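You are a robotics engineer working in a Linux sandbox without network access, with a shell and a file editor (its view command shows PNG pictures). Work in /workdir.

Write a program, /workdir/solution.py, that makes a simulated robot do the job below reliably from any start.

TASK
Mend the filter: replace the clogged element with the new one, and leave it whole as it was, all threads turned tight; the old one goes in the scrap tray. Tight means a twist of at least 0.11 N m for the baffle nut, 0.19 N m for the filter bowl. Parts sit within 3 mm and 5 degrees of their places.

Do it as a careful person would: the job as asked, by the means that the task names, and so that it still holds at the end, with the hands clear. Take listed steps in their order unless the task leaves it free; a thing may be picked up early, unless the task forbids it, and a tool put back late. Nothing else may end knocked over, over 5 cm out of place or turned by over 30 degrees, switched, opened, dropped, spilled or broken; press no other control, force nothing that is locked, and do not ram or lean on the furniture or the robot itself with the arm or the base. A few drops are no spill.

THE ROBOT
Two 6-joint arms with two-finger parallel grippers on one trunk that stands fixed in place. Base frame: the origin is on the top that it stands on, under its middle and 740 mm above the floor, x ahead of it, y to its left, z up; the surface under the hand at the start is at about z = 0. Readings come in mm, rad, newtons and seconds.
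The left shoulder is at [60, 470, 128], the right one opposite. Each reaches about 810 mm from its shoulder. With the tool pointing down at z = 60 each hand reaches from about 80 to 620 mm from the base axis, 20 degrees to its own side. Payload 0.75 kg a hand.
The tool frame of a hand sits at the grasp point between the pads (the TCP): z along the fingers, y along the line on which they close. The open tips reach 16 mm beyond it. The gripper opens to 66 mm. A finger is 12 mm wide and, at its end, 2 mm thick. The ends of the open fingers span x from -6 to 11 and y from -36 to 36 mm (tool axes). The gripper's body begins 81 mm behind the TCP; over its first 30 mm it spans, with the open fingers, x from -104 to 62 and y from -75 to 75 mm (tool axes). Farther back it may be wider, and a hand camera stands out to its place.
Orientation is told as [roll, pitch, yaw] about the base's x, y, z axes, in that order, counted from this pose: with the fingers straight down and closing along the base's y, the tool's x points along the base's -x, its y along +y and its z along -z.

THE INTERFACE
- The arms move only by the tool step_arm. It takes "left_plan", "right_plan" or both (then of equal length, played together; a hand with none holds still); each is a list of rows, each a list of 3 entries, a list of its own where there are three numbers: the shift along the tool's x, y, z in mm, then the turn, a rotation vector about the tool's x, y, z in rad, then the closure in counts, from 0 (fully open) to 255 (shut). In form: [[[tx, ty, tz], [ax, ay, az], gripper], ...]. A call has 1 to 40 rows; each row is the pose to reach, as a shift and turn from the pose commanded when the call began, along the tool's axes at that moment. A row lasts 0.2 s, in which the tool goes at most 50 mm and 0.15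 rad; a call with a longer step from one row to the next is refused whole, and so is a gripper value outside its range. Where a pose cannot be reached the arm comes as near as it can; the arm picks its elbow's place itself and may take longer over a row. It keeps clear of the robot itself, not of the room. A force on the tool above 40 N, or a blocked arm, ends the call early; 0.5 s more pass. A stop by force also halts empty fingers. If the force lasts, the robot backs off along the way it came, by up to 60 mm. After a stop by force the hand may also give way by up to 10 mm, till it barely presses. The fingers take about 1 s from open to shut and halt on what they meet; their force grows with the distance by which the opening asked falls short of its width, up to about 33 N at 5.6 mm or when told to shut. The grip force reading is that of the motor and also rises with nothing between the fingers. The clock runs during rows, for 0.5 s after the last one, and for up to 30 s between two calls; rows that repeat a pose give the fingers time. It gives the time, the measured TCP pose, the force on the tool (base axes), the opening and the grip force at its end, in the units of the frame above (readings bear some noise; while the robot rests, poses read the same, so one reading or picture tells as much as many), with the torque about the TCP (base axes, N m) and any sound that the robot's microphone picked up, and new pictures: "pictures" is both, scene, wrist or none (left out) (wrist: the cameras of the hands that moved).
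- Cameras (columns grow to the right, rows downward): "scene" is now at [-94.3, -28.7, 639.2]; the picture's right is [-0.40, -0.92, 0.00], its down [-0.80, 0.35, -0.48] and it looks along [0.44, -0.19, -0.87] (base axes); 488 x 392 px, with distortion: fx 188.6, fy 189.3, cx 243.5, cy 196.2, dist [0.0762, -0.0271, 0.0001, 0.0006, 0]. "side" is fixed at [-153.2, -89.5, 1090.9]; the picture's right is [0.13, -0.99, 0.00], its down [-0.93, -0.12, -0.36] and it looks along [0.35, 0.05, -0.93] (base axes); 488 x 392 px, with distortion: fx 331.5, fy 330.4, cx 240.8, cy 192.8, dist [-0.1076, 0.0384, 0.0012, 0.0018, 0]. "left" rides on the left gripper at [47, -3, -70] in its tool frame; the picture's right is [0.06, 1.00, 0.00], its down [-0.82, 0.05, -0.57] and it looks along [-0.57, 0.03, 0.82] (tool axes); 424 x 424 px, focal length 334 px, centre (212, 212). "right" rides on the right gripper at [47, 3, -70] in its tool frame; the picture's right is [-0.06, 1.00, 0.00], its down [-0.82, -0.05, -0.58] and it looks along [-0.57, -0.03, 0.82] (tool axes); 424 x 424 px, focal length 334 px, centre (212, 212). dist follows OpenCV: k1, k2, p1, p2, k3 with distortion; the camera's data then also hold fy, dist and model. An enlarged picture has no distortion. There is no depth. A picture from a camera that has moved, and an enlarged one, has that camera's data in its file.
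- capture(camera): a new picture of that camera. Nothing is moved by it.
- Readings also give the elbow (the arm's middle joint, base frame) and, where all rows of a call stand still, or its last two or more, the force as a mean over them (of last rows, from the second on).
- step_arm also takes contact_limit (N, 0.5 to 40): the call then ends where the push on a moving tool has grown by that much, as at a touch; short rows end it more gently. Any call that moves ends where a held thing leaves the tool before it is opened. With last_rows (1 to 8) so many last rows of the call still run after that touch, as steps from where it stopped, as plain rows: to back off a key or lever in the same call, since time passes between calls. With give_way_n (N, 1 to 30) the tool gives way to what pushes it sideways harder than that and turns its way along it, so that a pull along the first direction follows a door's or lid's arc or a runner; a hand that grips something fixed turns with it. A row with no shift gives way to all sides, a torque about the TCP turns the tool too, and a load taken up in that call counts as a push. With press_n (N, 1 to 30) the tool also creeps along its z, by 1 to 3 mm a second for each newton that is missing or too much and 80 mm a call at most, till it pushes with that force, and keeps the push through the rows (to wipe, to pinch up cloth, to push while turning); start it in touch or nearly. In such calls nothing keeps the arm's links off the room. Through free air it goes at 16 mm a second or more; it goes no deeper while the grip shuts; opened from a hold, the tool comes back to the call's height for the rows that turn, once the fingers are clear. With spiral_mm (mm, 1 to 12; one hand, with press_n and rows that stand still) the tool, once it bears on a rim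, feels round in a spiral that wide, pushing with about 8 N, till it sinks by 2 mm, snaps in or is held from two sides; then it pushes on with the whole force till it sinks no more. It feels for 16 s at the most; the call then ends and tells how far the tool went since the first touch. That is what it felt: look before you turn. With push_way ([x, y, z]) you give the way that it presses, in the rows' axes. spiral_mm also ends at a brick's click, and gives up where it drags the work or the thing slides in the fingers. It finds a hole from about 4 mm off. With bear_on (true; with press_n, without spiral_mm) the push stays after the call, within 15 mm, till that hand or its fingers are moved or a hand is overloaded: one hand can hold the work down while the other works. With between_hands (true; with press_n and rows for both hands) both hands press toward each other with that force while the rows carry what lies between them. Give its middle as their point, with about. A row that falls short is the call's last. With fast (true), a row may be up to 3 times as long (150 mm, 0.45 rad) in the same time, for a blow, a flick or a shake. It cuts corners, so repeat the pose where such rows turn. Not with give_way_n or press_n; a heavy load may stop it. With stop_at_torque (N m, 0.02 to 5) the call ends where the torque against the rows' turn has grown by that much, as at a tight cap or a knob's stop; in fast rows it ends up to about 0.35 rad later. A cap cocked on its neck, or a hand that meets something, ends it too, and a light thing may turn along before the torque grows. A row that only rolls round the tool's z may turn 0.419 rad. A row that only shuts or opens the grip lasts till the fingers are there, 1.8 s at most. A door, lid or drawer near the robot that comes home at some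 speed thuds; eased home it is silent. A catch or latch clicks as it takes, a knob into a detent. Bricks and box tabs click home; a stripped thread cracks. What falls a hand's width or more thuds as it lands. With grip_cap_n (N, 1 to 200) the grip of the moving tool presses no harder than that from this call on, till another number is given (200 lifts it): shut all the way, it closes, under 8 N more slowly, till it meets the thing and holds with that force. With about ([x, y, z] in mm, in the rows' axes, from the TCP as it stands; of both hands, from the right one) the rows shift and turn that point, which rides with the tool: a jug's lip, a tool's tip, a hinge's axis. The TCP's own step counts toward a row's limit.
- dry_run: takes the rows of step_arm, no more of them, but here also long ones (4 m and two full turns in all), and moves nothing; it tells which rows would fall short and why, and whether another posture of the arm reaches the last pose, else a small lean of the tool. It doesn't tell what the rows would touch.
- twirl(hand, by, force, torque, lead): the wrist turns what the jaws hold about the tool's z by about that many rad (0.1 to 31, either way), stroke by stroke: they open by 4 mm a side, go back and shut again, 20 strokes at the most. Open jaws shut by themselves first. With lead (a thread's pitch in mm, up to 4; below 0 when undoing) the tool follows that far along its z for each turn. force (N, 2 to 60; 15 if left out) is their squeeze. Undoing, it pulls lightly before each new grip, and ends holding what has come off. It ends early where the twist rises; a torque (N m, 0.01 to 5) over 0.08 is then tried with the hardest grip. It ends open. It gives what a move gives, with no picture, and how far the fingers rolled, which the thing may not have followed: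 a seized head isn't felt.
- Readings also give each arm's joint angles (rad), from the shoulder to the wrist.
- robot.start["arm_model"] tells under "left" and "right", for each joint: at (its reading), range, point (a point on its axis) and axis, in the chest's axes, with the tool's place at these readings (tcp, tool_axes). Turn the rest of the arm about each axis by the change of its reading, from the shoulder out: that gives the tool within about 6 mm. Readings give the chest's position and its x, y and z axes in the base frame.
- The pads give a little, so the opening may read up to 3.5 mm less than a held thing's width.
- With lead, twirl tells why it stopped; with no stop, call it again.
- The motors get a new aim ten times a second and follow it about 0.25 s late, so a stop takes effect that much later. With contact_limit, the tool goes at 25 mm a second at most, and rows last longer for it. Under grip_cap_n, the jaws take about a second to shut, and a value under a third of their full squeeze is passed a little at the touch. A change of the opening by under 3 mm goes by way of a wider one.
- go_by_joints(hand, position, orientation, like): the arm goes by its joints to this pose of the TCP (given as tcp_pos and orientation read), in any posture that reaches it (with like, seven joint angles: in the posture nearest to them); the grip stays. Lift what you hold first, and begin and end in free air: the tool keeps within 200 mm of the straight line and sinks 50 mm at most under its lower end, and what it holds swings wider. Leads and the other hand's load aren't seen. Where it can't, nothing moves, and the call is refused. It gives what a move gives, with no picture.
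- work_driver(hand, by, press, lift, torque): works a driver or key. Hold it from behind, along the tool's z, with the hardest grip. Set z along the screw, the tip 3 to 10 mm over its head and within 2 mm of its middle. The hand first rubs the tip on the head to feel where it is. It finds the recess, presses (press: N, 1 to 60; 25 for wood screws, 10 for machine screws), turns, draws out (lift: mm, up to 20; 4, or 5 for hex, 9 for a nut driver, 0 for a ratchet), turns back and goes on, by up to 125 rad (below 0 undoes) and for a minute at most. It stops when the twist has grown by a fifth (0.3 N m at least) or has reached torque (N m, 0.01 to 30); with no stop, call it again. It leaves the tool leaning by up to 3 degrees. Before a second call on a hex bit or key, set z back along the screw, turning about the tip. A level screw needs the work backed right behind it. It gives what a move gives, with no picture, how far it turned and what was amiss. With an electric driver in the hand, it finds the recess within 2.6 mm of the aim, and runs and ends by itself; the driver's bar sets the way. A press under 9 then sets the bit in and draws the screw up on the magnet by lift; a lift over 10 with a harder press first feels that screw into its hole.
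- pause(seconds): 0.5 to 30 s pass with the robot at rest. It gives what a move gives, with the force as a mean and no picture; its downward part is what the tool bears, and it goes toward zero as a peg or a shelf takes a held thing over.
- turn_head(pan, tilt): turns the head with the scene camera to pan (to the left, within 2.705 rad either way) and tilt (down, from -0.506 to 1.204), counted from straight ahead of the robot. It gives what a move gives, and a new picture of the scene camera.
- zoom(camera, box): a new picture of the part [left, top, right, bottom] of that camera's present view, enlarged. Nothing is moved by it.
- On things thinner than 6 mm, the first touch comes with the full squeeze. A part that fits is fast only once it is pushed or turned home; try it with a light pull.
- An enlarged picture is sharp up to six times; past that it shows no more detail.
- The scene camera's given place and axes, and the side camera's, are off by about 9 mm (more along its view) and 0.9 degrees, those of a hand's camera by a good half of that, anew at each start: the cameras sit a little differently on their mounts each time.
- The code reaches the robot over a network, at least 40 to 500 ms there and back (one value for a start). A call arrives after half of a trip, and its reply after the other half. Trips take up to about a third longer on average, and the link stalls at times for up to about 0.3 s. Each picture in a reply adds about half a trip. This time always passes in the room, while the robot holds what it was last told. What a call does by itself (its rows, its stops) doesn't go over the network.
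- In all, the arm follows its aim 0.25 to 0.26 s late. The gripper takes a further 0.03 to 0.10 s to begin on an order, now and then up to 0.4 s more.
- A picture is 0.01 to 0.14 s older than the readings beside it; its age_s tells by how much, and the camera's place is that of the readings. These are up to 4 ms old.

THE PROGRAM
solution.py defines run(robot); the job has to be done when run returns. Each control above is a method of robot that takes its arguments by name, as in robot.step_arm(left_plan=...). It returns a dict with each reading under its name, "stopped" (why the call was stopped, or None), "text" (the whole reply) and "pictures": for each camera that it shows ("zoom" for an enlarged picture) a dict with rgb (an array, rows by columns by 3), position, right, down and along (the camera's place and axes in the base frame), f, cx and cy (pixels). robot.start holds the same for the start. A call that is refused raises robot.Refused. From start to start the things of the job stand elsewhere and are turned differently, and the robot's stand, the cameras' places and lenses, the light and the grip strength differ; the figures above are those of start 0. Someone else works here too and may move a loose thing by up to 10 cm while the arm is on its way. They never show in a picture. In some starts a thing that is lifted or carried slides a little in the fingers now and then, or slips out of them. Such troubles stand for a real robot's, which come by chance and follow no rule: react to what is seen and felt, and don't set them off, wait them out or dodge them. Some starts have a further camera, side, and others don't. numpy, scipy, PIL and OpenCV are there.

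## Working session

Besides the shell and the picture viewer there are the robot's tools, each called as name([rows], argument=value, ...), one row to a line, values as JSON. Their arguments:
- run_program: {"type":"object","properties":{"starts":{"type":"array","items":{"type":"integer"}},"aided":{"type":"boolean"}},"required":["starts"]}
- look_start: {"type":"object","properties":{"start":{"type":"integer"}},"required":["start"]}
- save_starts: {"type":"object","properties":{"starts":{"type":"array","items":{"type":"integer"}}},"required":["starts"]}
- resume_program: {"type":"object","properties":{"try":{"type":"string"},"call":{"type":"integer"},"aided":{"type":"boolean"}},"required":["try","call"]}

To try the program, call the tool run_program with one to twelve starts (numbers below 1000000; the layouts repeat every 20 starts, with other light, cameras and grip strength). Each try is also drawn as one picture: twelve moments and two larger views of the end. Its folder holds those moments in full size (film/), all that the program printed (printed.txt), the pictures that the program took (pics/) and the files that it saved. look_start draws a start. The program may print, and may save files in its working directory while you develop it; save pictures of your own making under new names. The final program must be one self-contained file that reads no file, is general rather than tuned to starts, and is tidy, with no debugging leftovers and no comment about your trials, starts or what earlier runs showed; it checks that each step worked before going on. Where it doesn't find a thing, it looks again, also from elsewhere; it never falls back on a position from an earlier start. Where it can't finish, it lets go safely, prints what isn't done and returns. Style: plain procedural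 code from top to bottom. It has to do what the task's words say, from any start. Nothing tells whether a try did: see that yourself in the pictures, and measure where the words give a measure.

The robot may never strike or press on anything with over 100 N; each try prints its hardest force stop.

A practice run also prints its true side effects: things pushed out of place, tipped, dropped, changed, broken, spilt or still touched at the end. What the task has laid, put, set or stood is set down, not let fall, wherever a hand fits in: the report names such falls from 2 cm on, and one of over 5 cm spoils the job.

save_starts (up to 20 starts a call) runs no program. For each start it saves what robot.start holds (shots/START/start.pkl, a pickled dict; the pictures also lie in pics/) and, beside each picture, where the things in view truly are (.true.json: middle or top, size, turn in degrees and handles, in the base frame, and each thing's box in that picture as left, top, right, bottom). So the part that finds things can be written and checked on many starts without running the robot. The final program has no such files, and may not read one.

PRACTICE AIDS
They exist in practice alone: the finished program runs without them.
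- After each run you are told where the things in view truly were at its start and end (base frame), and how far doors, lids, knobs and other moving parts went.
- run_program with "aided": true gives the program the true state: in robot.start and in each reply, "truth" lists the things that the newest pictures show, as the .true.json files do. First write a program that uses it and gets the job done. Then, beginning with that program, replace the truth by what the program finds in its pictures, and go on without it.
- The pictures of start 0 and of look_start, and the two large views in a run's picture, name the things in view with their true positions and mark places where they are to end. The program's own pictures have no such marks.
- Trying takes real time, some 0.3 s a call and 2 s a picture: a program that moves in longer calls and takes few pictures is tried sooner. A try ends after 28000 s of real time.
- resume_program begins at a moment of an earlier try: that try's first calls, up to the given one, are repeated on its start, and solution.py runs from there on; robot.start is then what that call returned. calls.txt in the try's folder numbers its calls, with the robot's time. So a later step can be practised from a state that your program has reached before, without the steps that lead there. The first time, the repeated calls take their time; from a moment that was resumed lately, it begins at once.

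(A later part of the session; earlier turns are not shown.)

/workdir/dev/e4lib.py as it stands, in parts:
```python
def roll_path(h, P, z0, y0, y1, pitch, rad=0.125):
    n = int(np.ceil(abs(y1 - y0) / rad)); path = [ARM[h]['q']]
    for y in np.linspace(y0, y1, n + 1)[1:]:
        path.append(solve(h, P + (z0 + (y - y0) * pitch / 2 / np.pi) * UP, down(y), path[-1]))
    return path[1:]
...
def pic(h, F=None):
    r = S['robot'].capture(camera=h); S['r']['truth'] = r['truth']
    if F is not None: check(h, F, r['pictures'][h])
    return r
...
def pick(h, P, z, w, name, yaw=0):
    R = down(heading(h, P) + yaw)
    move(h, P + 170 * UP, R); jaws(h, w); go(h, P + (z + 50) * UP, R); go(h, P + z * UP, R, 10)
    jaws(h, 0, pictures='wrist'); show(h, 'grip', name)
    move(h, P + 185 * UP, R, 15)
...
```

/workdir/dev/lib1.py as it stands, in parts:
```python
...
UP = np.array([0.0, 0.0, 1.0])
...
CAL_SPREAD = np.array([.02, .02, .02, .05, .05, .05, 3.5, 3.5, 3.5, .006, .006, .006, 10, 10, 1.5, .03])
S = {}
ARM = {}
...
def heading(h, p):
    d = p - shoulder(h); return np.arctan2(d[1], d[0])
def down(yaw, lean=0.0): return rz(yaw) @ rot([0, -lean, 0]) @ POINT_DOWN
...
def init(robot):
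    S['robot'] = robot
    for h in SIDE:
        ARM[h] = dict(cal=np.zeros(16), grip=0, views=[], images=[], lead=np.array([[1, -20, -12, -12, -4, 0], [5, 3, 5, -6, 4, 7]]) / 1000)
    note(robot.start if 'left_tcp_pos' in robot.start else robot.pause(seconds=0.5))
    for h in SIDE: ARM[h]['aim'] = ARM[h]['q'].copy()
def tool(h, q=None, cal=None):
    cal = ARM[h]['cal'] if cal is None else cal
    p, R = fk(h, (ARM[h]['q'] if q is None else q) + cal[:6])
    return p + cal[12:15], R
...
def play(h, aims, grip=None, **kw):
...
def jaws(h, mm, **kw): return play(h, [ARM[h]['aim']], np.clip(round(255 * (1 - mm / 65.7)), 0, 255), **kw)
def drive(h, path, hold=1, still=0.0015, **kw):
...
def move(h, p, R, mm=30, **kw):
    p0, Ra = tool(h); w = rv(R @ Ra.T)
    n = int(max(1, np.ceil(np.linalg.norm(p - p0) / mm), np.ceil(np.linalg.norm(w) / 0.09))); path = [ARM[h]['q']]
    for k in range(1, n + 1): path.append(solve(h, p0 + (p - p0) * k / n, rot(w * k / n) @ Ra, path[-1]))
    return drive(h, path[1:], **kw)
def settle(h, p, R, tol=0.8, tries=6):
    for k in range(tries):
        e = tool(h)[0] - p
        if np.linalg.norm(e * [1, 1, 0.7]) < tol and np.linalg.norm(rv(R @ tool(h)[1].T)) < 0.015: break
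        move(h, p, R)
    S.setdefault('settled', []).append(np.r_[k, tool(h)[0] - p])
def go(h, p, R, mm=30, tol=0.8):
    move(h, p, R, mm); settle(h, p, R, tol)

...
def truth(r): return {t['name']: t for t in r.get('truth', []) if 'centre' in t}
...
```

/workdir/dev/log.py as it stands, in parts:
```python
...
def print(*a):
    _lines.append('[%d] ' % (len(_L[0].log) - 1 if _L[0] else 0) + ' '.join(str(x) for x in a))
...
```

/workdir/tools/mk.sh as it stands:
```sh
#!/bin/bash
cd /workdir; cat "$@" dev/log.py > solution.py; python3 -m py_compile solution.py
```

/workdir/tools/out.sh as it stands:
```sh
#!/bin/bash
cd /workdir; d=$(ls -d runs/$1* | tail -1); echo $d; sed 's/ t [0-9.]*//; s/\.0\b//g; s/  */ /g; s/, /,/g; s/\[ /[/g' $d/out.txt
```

View /tmp/m.png

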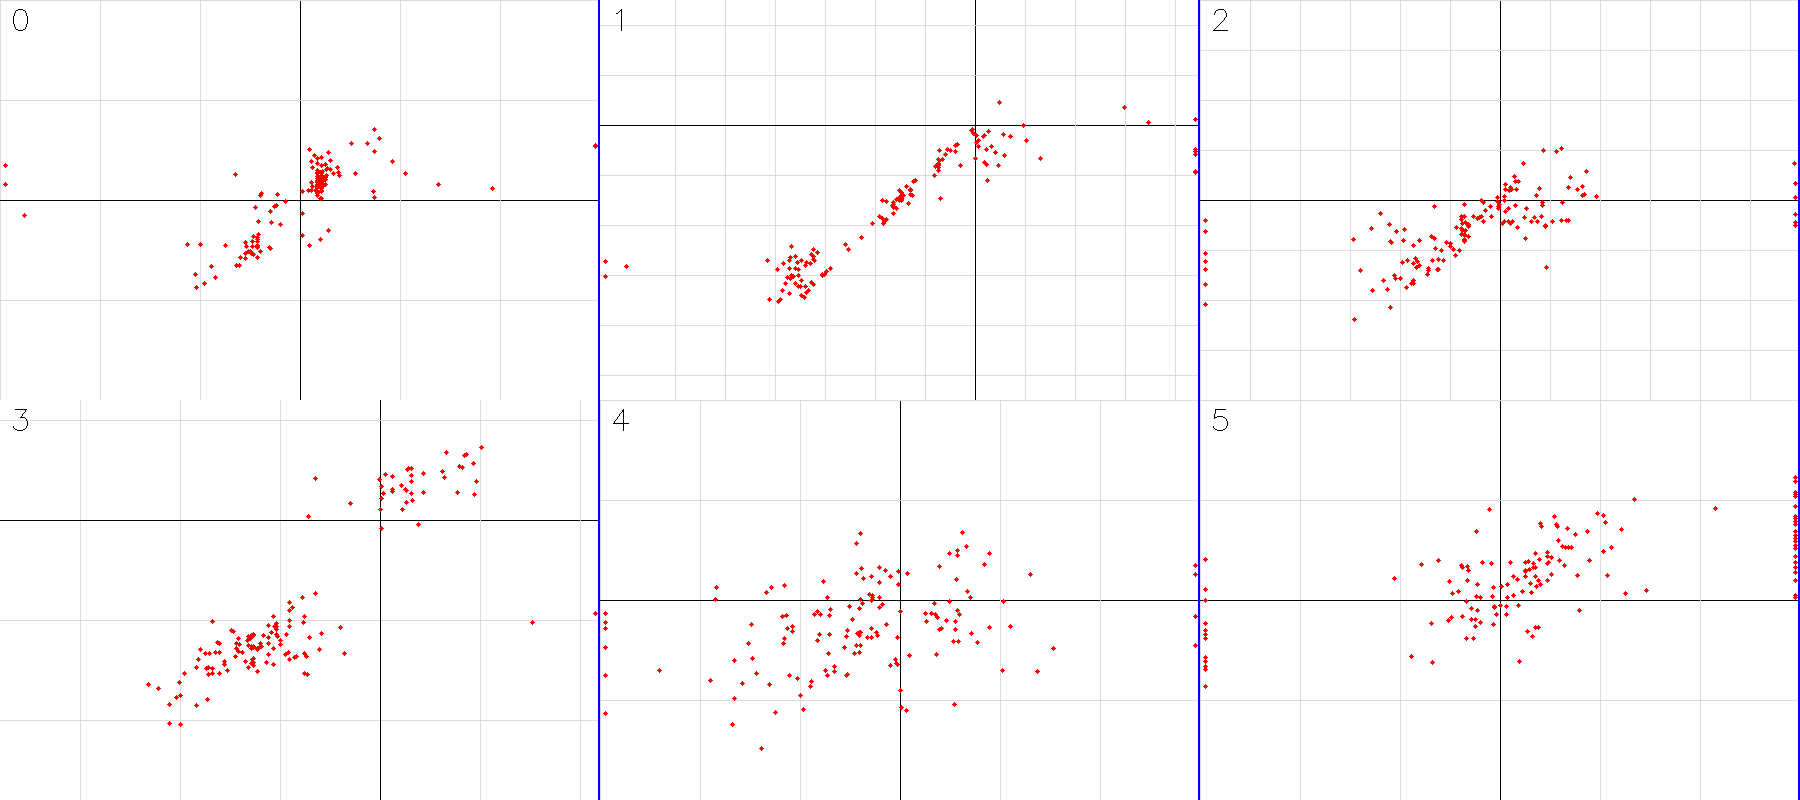

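```bash
cd /workdir; cat > dev/e5.py <<'E'
def brief(h, tag, name):
    r = S['r']; t = truth(r).get(name)
    print(tag, 'p', tool(h)[0].round(1), 'roll %.2f' % ARM[h]['q'][5], 'Fz', r[h + '_contact_force'][2], 'Tz', r[h + '_ft_torque'][2], 'op', r[h + '_opening'], (t['centre'][:2], t['yaw'], t['tilt'], t['foot_top_z']) if t else '')
def probe(h, P, z0, z1, R, name):
    go(h, P + z0 * UP, R, 10, 0.6); p = tool(h)[0]
    for z in np.arange(z0 - 3, z1, -3):
        r = move(h, P + z * UP, R, learn=False)
        if r[h + '_contact_force'][2] > 7: break
    pic(h); brief(h, 'probe from %s' % p.round(1), name)
def screw(h, F, z, y0, y1, pitch, width, name, tq):
    for k in range(18):
        r = drive(h, roll_path(h, F, z if k else tool(h)[0][2] - 1, y1, y0, pitch), pictures='wrist', stop_at_torque=tq); z -= (y1 - y0) / 2 / np.pi * pitch
        if r['stopped'] or k == 0: brief(h, 'stroke %d' % k, name)
        if r['stopped']: break
        jaws(h, width + 14)
        drive(h, roll_path(h, F, z, y0, y1, 0)); settle(h, F + z * UP, down(y1), 1.2, 3); jaws(h, 0)
    jaws(h, width + 14); move(h, F + z * UP, down(y1 - 1.2)); go(h, F + z * UP, down(y1)); jaws(h, 0); a = ARM[h]
    for k in range(14):
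        r = play(h, [a['aim'] + np.eye(6)[5] * (0.02 if k < 3 else 0.07)] * 3, pictures='wrist'); brief(h, 'more', name)
    jaws(h, width + 14); move(h, F + 185 * UP, tool(h)[1])
def run(robot):
    init(robot); F = np.array([164., 0, 0]); h = 'left'; hd = heading(h, F); B = 'filter bowl'; N = 'baffle nut'; E = 'clogged element'
    ARM[h]['cal'] = np.array([17.26,-2.29,-1.53,-55.13,53.9,53.63,2.71,4.96,-5.78,6.4,0.6,-8.58,9.05,4.31,-0.59,3.15]) / np.where(CAL_SPREAD < 1, 1000, 1)
    R = down(hd + 0.2); move(h, tool(h)[0] + 80 * UP, R)
    pick(h, np.array([260., 108, 0]), 26, 50, E)
    move(h, F + 170 * UP, R); go(h, F + 140 * UP, R)
    for d in ([2, 0, 0], [0, 2, 0], [4, 0, 0], [0, 0, 0]): probe(h, F + d, 100, 70, R, E); d[0] + d[1] and move(h, F + 100 * UP, R, 5)
    jaws(h, 45); move(h, F + 170 * UP, R, 10)
    pick(h, np.array([130., 180, 0]), 21, 45, N)
    move(h, F + 160 * UP, R)
    for d in ([1, 0, 0], [0, 1, 0], [0, -1, 0], [2, 0, 0], [0, 2, 0], [0, -2, 0], [3.5, 0, 0], [0, 3.5, 0], [0, 0, 0]): probe(h, F + d, 140, 110, R, N); d[0] + d[1] and move(h, F + 140 * UP, R, 5)
    screw(h, F, 121, hd - 2.6, hd + 0.2, 1, 25, N, 0.12)
    pick(h, np.array([221., 199, 0]), 55, 66, B)
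    move(h, F + 185 * UP, R); go(h, F + 175 * UP, R)
    for d in ([1.5, 0, 0], [0, 1.5, 0], [3, 0, 0], [0, -3, 0], [0, 0, 0]): probe(h, F + d, 124, 95, R, B); d[0] + d[1] and move(h, F + 124 * UP, R, 5)
    screw(h, F, 109, hd - 2.6, hd + 0.2, 2, 50, B, 0.15)
E
tools/mk.sh dev/lib1.py dev/vis1.py dev/e4lib.py dev/e5.py
```

```text
(no output)
```

resume_program(try="009_start0", call=260, aided=true)

```text
start 0: the program ran to its end; ended at 1184 s after 445 calls; force stops 0; side effects: none; picture: runs/011_start0/film.png
truly, at the start (base frame, mm): new element middle [55.0, -61.0, 18.0], turned -86.0 degrees; baffle nut middle [164.0, 0.0, 102.0], turned -90.0 degrees; filter bowl middle [164.0, 0.0, 97.0], turned -90.0 degrees; clogged element middle [164.0, 0.0, 76.0], turned -90.0 degrees; scrap tray top [156.0, -215.0, 4.0], turned -65.0 degrees; leaflet holder middle [479.0, 540.0, 107.0], turned -90.0 degrees; scrap tray middle [156.0, -215.0, 15.0], turned -65.0 degrees
truly, at the end (base frame, mm): new element middle [55.0, -61.0, 18.0], turned -86.0 degrees; baffle nut middle [164.0, 0.0, 102.0], turned 156.0 degrees; filter bowl middle [164.0, 0.0, 97.0], turned -53.0 degrees; clogged element middle [164.0, 0.0, 76.0], turned -80.0 degrees; scrap tray top [156.0, -215.0, 4.0], turned -65.0 degrees; scrap tray middle [156.0, -215.0, 15.0], turned -65.0 degrees; leaflet middle [434.0, 33.0, 133.0], turned -81.0 degrees
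[443] more p [164.1  -0.1 101.6] roll 0.44 Fz 3.6 Tz 0.9 op 49.6 ([164.0, 0.0], -53.0, 0, [48.0, 145.0])
```

```bash
cd /workdir; tools/out.sh | cut -c1-200
```

```text
runs/011_start0
[14] grip p [260.07 107.22 26.9 ] lean [-0.24 -0.42] roll -0.08 F [3.1,-5,-0.5] T [0.09,0.04,0] op 26.3 33 ([260,106,19],-74,1,[0,37])
[32] probe from [165.7 -0.2 99.7] p [166.8 -0.2 91.9] roll -0.26 Fz 12 Tz 0.02 op 26.3 ([167,-1],-80,0,[66,102])
[47] probe from [163.4 3.5 99.1] p [163.6 1.6 83.8] roll -0.27 Fz 12 Tz 0.03 op 26.3 ([164,0],-80,0,[58,94])
[59] probe from [167.9 -0.1 100. ] p [168.7 -0.7 91.8] roll -0.26 Fz 13.4 Tz -0.03 op 26.3 ([169,-2],-80,1,[66,102])
[74] probe from [164.1 0.4 100.1] p [164.1 0.3 83.7] roll -0.27 Fz 12.2 Tz 0.04 op 26.3 ([164,-1],-80,0,[58,94])
[83] grip p [128.56 180.94 19.22] lean [-0.19 0.39] roll -0.08 F [0,-1.2,6.6] T [0.12,-0.04,-0.03] op 23.1 33 ([129,180,9],-32,0,[0,17])
[92] probe from [164.8 -0.5 140.1] p [165.9 0.1 125.7] roll -0.27 Fz 13 Tz 0.03 op 23.1 ([167,-1],-21,0,[106,123])
[103] probe from [164.4 0.9 139.4] p [165.7 -0. 125.6] roll -0.27 Fz 9 Tz -0.04 op 23.1 ([166,-2],-21,1,[106,123])
[118] probe from [164. -1.7 139.2] p [164.5 -0.4 125. ] roll -0.27 Fz 13.9 Tz 0.02 op 23.1 ([165,-2],-21,0,[105,122])
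[133] probe from [166.6 1.1 140.1] p [165.2 0.1 125.4] roll -0.27 Fz 9.7 Tz 0 op 23.1 ([166,-1],-21,0,[105,123])
[143] probe from [163.8 2.2 139.6] p [163.4 1.7 119.8] roll -0.27 Fz 7.5 Tz 0.02 op 23.1 ([164,0],-21,0,[100,117])
[158] probe from [164.1 -1.1 139.2] p [163.2 -1.6 127.2] roll -0.28 Fz 10 Tz 0.01 op 23.1 ([164,-4],-21,0,[106,123])
[168] probe from [167.2 -0.3 140.3] p [166.8 0.7 127.1] roll -0.26 Fz 14 Tz -0.01 op 23.1 ([168,-2],-21,0,[106,123])
[182] probe from [164.2 3.7 139.9] p [163.1 2.4 121.4] roll -0.28 Fz 7.6 Tz 0 op 23.1 ([164,0],-21,0,[100,117])
[196] probe from [163.5 0.2 140.2] p [166. -0.7 127.2] roll -0.27 Fz 14.5 Tz 0.04 op 23.1 ([167,-3],-21,0,[106,123])
[197] stroke 0 p [165.3 -2.3 127.4] roll 2.53 Fz 0.4 Tz 0.02 op 23.1 ([164,-1],178,1,[106,123])
[275] >> stopped in row 14 (left hand): the torque grew by the amount asked; the commanded pose is now the measured one ['stopped in row 14 (left hand): the torque grew by the amount asked; the comman
[275] stroke 14 p [164.4 0.4 113.2] roll 1.16 Fz 0.4 Tz -0.19 op 23.2 ([164,0],169,0,[94,111])
[285] more p [164.2 -0. 115.3] roll -0.27 Fz -0.5 Tz 0.12 op 23.8 ([164,0],169,0,[94,111])
[286] more p [164.2 -0. 115.3] roll -0.25 Fz 1.9 Tz 0.22 op 23.8 ([164,0],168,0,[94,111])
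[287] more p [164.3 -0. 115.3] roll -0.23 Fz 2.4 Tz 0.23 op 23.8 ([164,0],167,0,[94,111])
[288] more p [164.2 -0. 115.3] roll -0.17 Fz 0 Tz 0.25 op 23.8 ([164,0],164,0,[94,111])
[289] more p [164.1 0.1 115.3] roll -0.10 Fz 0.8 Tz 0.27 op 23.8 ([164,0],162,0,[94,111])
[290] more p [164.1 0.3 115.3] roll -0.03 Fz 0.1 Tz 0.2 op 23.8 ([164,0],162,0,[94,111])
[291] more p [164.1 0.2 115.3] roll 0.05 Fz 0.4 Tz 0.14 op 23.7 ([164,0],161,0,[94,111])
[292] more p [164. 0.7 115.3] roll 0.14 Fz 1.8 Tz 0.05 op 23.2 ([164,0],161,0,[94,111])
[293] more p [164. 0.3 115.3] roll 0.19 Fz 2.6 Tz 0.19 op 23.4 ([164,0],161,0,[94,111])
[294] more p [164. 0.6 115.3] roll 0.24 Fz -0.6 Tz 0.3 op 23.4 ([164,0],161,0,[94,111])
[295] more p [164. 0.8 115.3] roll 0.31 Fz 0 Tz 0.34 op 23.4 ([164,0],159,0,[94,111])
[296] more p [164.1 1. 115.4] roll 0.38 Fz 0.2 Tz 0.36 op 23.4 ([164,0],157,0,[94,111])
[297] more p [164.4 1.5 115.4] roll 0.45 Fz 0.7 Tz 0.36 op 23.5 ([164,0],157,0,[94,111])
[298] more p [164.8 2.3 115.3] roll 0.53 Fz 4 Tz 0.37 op 23.8 ([164,0],156,0,[94,111])
[317] grip p [221.94 199.63 54.87] lean [-0.11 -0.14] roll -0.08 F [-0.5,0.2,-1] T [-0.01,-0.02,-0.02] op 48.5 32.7 ([222,199,49],-46,0,[0,97])
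[340] probe from [165.5 -1.7 120. ] p [164.3 0.2 109.2] roll -0.27 Fz 7.9 Tz 0.03 op 48.5 ([164,0],-53,0,[54,151])
[348] probe from [164.2 1.4 123.3] p [164.3 0.4 109.7] roll -0.28 Fz 7.9 Tz 0 op 48.5 ([164,0],-52,0,[54,151])
[361] probe from [166.5 2. 123.4] p [167.4 -0.9 114.5] roll -0.27 Fz 10.4 Tz 0.02 op 48.5 ([168,-2],-52,0,[58,155])
[375] probe from [163.2 -3.2 123.8] p [163.8 -4.5 114.6] roll -0.27 Fz 9.9 Tz 0.01 op 48.5 ([164,-5],-53,0,[58,155])
[388] probe from [164.4 -0.1 124.6] p [163.9 0.6 111.1] roll -0.27 Fz 9.4 Tz -0.04 op 48.5 ([164,0],-52,0,[54,151])
[389] stroke 0 p [164.2 -0.4 109.9] roll 2.52 Fz 6.4 Tz 0.09 op 48.5 ([164,0],148,0,[53,150])
[419] >> stopped in row 17 (left hand): the torque grew by the amount asked; the commanded pose is now the measured one ['stopped in row 17 (left hand): the torque grew by the amount asked; the comman
[419] stroke 6 p [164.7 -0. 102.8] roll 1.60 Fz 1.9 Tz -0.33 op 48.5 ([164,0],-41,0,[48,145])
[430] more p [164.6 -0.5 101.8] roll -0.28 Fz 0 Tz 0.18 op 49.7 ([164,0],-41,0,[48,145])
[431] more p [164.6 -0.6 101.7] roll -0.27 Fz 0.4 Tz 0.26 op 49.7 ([164,0],-41,0,[48,145])
[432] more p [164.5 -0.6 101.7] roll -0.25 Fz -0.2 Tz 0.28 op 49.7 ([164,0],-42,0,[48,145])
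[433] more p [164.5 -0.6 101.7] roll -0.19 Fz 1.2 Tz 0.34 op 49.7 ([164,0],-46,0,[48,145])
[434] more p [164.5 -0.6 101.7] roll -0.12 Fz 0.5 Tz 0.37 op 49.7 ([164,0],-50,0,[48,145])
[435] more p [164.4 -0.6 101.6] roll -0.07 Fz 0.6 Tz 0.54 op 49.7 ([164,0],-53,0,[48,145])
[436] more p [164.3 -0.4 101.7] roll -0.00 Fz -0.7 Tz 0.58 op 50 ([164,0],-53,0,[48,145])
[437] more p [164.1 -1.3 101.7] roll 0.07 Fz 1.9 Tz 0.49 op 49.9 ([164,0],-53,0,[48,145])
[438] more p [164.1 -0.2 101.8] roll 0.19 Fz 0.7 Tz 0.14 op 49 ([164,0],-53,0,[48,145])
[439] more p [164.1 -0.2 101.8] roll 0.24 Fz 0.6 Tz 0.3 op 48.6 ([164,0],-53,0,[48,145])
[440] more p [164. -0.4 101.8] roll 0.28 Fz -0.2 Tz 0.59 op 48.5 ([164,0],-53,0,[48,145])
[441] more p [163.9 -0.9 101.8] roll 0.31 Fz 3.2 Tz 0.89 op 48.7 ([164,0],-53,0,[48,145])
[442] more p [163.8 -0.7 101.8] roll 0.39 Fz 1.2 Tz 0.83 op 49.1 ([164,0],-53,0,[48,145])
[443] more p [164.1 -0.1 101.6] roll 0.44 Fz 3.6 Tz 0.9 op 49.6 ([164,0],-53,0,[48,145])
```

```bash
cd /workdir && ls && ls dev tools runs && cat dev/lib1.py
```

```text
__pycache__
dev
pics
runs
shots
solution.py
start0
tools
dev:
an.py
base0.py
e1.py
e2.py
e3.py
e4.py
e4lib.py
e5.py
kin.py
lib1.py
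log.py
vis0.py
vis1.py

runs:
002_start0
003_start0
004_start0
005_start0
005_start1
005_start16
005_start6
005_start9
006_start0
006_start16
006_start6
006_start9
007_start0
008_start0
009_start0
010_start0
011_start0

tools:
mk.sh
mont.py
out.sh
sh.py
import cv2
import numpy as np
from scipy.optimize import least_squares
from scipy.spatial.transform import Rotation

SIDE = {'left': -1.0, 'right': 1.0}
UP = np.array([0.0, 0.0, 1.0])
POINT_DOWN = np.diag([-1.0, 1.0, -1.0])
LINKS = ((2, [0, 0, 0]), (1, [59.55, 0, 300]), (1, [0, 0, 300]), (2, [0, 0, 0]), (1, [0, 0, 199.8]), (2, [0, 0, 0]))
SCREWS = np.array([[a * 43.3, b * 56.3, 9.0] for a in (-1, 1) for b in (-1, 1)])
CAL_SPREAD = np.array([.02, .02, .02, .05, .05, .05, 3.5, 3.5, 3.5, .006, .006, .006, 10, 10, 1.5, .03])
S = {}
ARM = {}
def rot(v): return cv2.Rodrigues(np.asarray(v, float))[0]
def rv(R): return Rotation.from_matrix(R).as_rotvec()
def rz(a): return rot([0, 0, a])
def flat(a): return np.array([np.cos(a), np.sin(a), 0.0])
def shoulder(h): return np.array([60.0, -470 * SIDE[h], 128.0])
def heading(h, p):
    d = p - shoulder(h); return np.arctan2(d[1], d[0])
def down(yaw, lean=0.0): return rz(yaw) @ rot([0, -lean, 0]) @ POINT_DOWN
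def fk(h, q, jac=False):
    p = shoulder(h); R = np.eye(3); P = []; A = []
    for a, (ax, l) in zip(q, LINKS):
        P.append(p); A.append(R[:, ax]); R = R @ rot(np.eye(3)[ax] * a); p = p + R @ l
    if jac: return p, R, np.hstack([np.cross(A, p - np.array(P)), A]).T
    return p, R
def ik(h, p, R, q):
    q = np.array(q, float)
    for _ in range(40):
        p1, R1, J = fk(h, q, True)
        d = np.linalg.solve(J, np.r_[p - p1, rv(R @ R1.T)]); q += d * min(1, 0.3 / (np.abs(d).max() + 1e-12))
        if np.abs(d).max() < 1e-6: break
    return q
def read_pose(h, r):
    return np.array(r[h + '_tcp_pos']), Rotation.from_euler('xyz', r[h + '_orientation']).as_matrix() @ POINT_DOWN
def read_q(h, r):
    return ik(h, *read_pose(h, r), np.array(r[h + '_joint angles'])[[0, 1, 3, 4, 5, 6]] * [SIDE[h], 1, 1, SIDE[h], 1, SIDE[h]])
def note(r):
    S['r'] = r
    for h in SIDE: ARM[h]['q'] = read_q(h, r)
    extra = [l for l in r['text'].split('\n') if not l.startswith(('left_', 'right_', 't:', 'chest', 'head pan', 'left joints', 'right joints'))]
    if extra or r['stopped']: print('   >>', r['stopped'], extra)
    return r
def init(robot):
    S['robot'] = robot
    for h in SIDE:
        ARM[h] = dict(cal=np.zeros(16), grip=0, views=[], images=[], lead=np.array([[1, -20, -12, -12, -4, 0], [5, 3, 5, -6, 4, 7]]) / 1000)
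    note(robot.start if 'left_tcp_pos' in robot.start else robot.pause(seconds=0.5))
    for h in SIDE: ARM[h]['aim'] = ARM[h]['q'].copy()
def tool(h, q=None, cal=None):
    cal = ARM[h]['cal'] if cal is None else cal
    p, R = fk(h, (ARM[h]['q'] if q is None else q) + cal[:6])
    return p + cal[12:15], R
def solve(h, p, R, q=None):
    cal = ARM[h]['cal']
    return ik(h, p - cal[12:15], R, (ARM[h]['q'] if q is None else q) + cal[:6]) - cal[:6]
def play(h, aims, grip=None, **kw):
    a = ARM[h]
    if grip is not None: a['grip'] = int(grip)
    p0, Ra = fk(h, a['aim']); rows = []
    for q in aims:
        p, R = fk(h, q); rows.append([(Ra.T @ (p - p0)).tolist(), rv(Ra.T @ R).tolist(), a['grip']])
    r = note(S['robot'].step_arm(**{h + '_plan': rows}, **kw))
    a['aim'] = a['q'].copy() if r['stopped'] else np.array(aims[-1])
    return r
def jaws(h, mm, **kw): return play(h, [ARM[h]['aim']], np.clip(round(255 * (1 - mm / 65.7)), 0, 255), **kw)
def drive(h, path, hold=1, still=0.0015, **kw):
    a = ARM[h]; aims = []; prev = a['q']; way = np.zeros(6); lead = a['lead']
    for q in path:
        way = np.where(np.abs(q - prev) > still, np.sign(q - prev), way); prev = np.where(np.abs(q - prev) > still, q, prev)
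        aims.append(prev + lead.mean(0) + way * (lead[1] - lead[0]) / 2)
    slow = np.abs(path[-1] - a['q']).max() < 0.06 and kw.pop('learn', True)
    kw.pop('learn', None)
    r = play(h, aims + aims[-1:] * hold, **kw)
    if slow and not r['stopped']:
        for j in np.nonzero(way)[0]:
            k = int(way[j] > 0); lead[k, j] += 0.7 * (a['aim'][j] - a['q'][j] - lead[k, j])
    return r
def move(h, p, R, mm=30, **kw):
    p0, Ra = tool(h); w = rv(R @ Ra.T)
    n = int(max(1, np.ceil(np.linalg.norm(p - p0) / mm), np.ceil(np.linalg.norm(w) / 0.09))); path = [ARM[h]['q']]
    for k in range(1, n + 1): path.append(solve(h, p0 + (p - p0) * k / n, rot(w * k / n) @ Ra, path[-1]))
    return drive(h, path[1:], **kw)
def settle(h, p, R, tol=0.8, tries=6):
    for k in range(tries):
        e = tool(h)[0] - p
        if np.linalg.norm(e * [1, 1, 0.7]) < tol and np.linalg.norm(rv(R @ tool(h)[1].T)) < 0.015: break
        move(h, p, R)
    S.setdefault('settled', []).append(np.r_[k, tool(h)[0] - p])
def go(h, p, R, mm=30, tol=0.8):
    move(h, p, R, mm); settle(h, p, R, tol)

def axes(cam): return np.array([cam['right'], cam['down'], cam['along']]).T
def with_pose(cam, p, R): return dict(cam, position=p, right=R[:, 0], down=R[:, 1], along=R[:, 2])
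def proj(cam, P):
    d = (np.asarray(P, float) - cam['position']) @ axes(cam)
    x, y = d[..., 0] / d[..., 2], d[..., 1] / d[..., 2]
    if 'dist' in cam:
        k1, k2, p1, p2, k3 = cam['dist']; r2 = x * x + y * y; k = 1 + k1 * r2 + k2 * r2 * r2
        x, y = x * k + 2 * p1 * x * y + p2 * (r2 + 2 * x * x), y * k + p1 * (r2 + 2 * y * y) + 2 * p2 * x * y
    return np.array([cam['cx'] + cam['f'] * x, cam['cy'] + cam.get('fy', cam['f']) * y])
def mount(h, cal):
    s = SIDE[h]
    R = Rotation.from_matrix(np.array([[-s * 0.0597, 0.9982, 0], [-0.8167, -s * 0.0488, -0.5751], [-0.574, -s * 0.0344, 0.8181]]).T).as_matrix()
    return np.array([47.2, s * 2.8, -70.2]) + cal[6:9], rot(cal[9:12]) @ R
def hand_cam(h, cam, q=None, cal=None):
    cal = ARM[h]['cal'] if cal is None else cal
    p, R = tool(h, q, cal); mp, mR = mount(h, cal)
    return with_pose(cam, p + R @ mp, R @ mR)
def tips(op): return np.array([[x, s * (op / 2 + 0.25), 16] for s in (-1, 1) for x in (8.6, -1.3)])
def fit_arm(h, F):
    a = ARM[h]
    def res(x):
        out = [x / CAL_SPREAD]
        for cam, q, P, uv, sg in a['views']:
            out.append(((proj(hand_cam(h, cam, q, x), F + P @ rz(x[15]).T).T - uv) / sg[:, None]).ravel())
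        if 'tips' in a: out.append((proj(with_pose(cam, *mount(h, x)), tips(a['tips'][0])).T - a['tips'][1]).ravel() / 0.5)
        return np.concatenate(out)
    s = least_squares(res, a['cal'], x_scale=CAL_SPREAD); s = least_squares(res, s.x, x_scale=CAL_SPREAD, loss='soft_l1', f_scale=2)
    a['cal'] = s.x; return np.sqrt(np.mean(s.fun ** 2))
def add_view(h, F, pic, slack, knob=True):
    cam = hand_cam(h, pic); sc = find_screws(cam, F, slack)
    P = [SCREWS[k] for k in sc]; uv = [v[0] for v in sc.values()]; sg = [0.4] * len(P)
    if knob:
        kb = find_knob(cam, F)
        if kb is not None: P.append([0, 0, 141.0]); uv.append(kb); sg.append(1.0)
    ARM[h]['views'].append((pic, ARM[h]['q'], np.array(P), np.array(uv), np.array(sg)))
def check(h, F, pic, tag=''):
    cam = hand_cam(h, pic); sc = find_screws(cam, F, 8)
    print('check', tag, {k: (v[0] - proj(cam, F + rz(ARM[h]['cal'][15]) @ SCREWS[k])).round(1).tolist() for k, v in sc.items()})
def calibrate(h, F):
    hd = heading(h, F)
    for n, (d, a, z) in enumerate(((60, 0, 205), (30, -1.1, 190), (25, -2.1, 190), (25, 0, 185), (25, 1.1, 190), (25, 2.1, 190), (20, 0.3, 180))):
        r = move(h, F - d * flat(hd + a) + z * UP, down(hd + a), hold=2, pictures='wrist')
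        add_view(h, F, r['pictures'][h], 45 if n == 0 else 16, n > 0)
        if n >= 3: ARM[h]['tips'] = (r[h + '_opening'], finger_corners([v[0]['rgb'] for v in ARM[h]['views']]))
        e = fit_arm(h, F)
    print('cal', e, ARM[h]['cal'] * np.where(CAL_SPREAD < 1, 1000, 1))
    S['robot'].note('cal', h=h, cal=ARM[h]['cal'])
def truth(r): return {t['name']: t for t in r.get('truth', []) if 'centre' in t}
def show(h, tag='', name=None):
    r = S['r']; p, R = tool(h); t = truth(r).get(name)
    print(tag, 't', r['t'], 'p', p, 'lean', np.degrees(R[:2, 2]), 'roll %.2f' % ARM[h]['q'][5], 'F', r[h + '_contact_force'], 'T', r[h + '_ft_torque'], 'op', r[h + '_opening'], r[h + '_grasp_force'], (t['centre'], t['yaw'], t['tilt'], t['foot_top_z']) if t else '')
def zoom_at(name, cam, P, w=82, h=66):
    u, v = proj(cam, P); H, W = cam['rgb'].shape[:2]; u = np.clip(u, w / 2, W - w / 2); v = np.clip(v, h / 2, H - h / 2)
    return S['robot'].zoom(camera=name, box=[int(u - w / 2), int(v - h / 2), int(u + w / 2), int(v + h / 2)])
```

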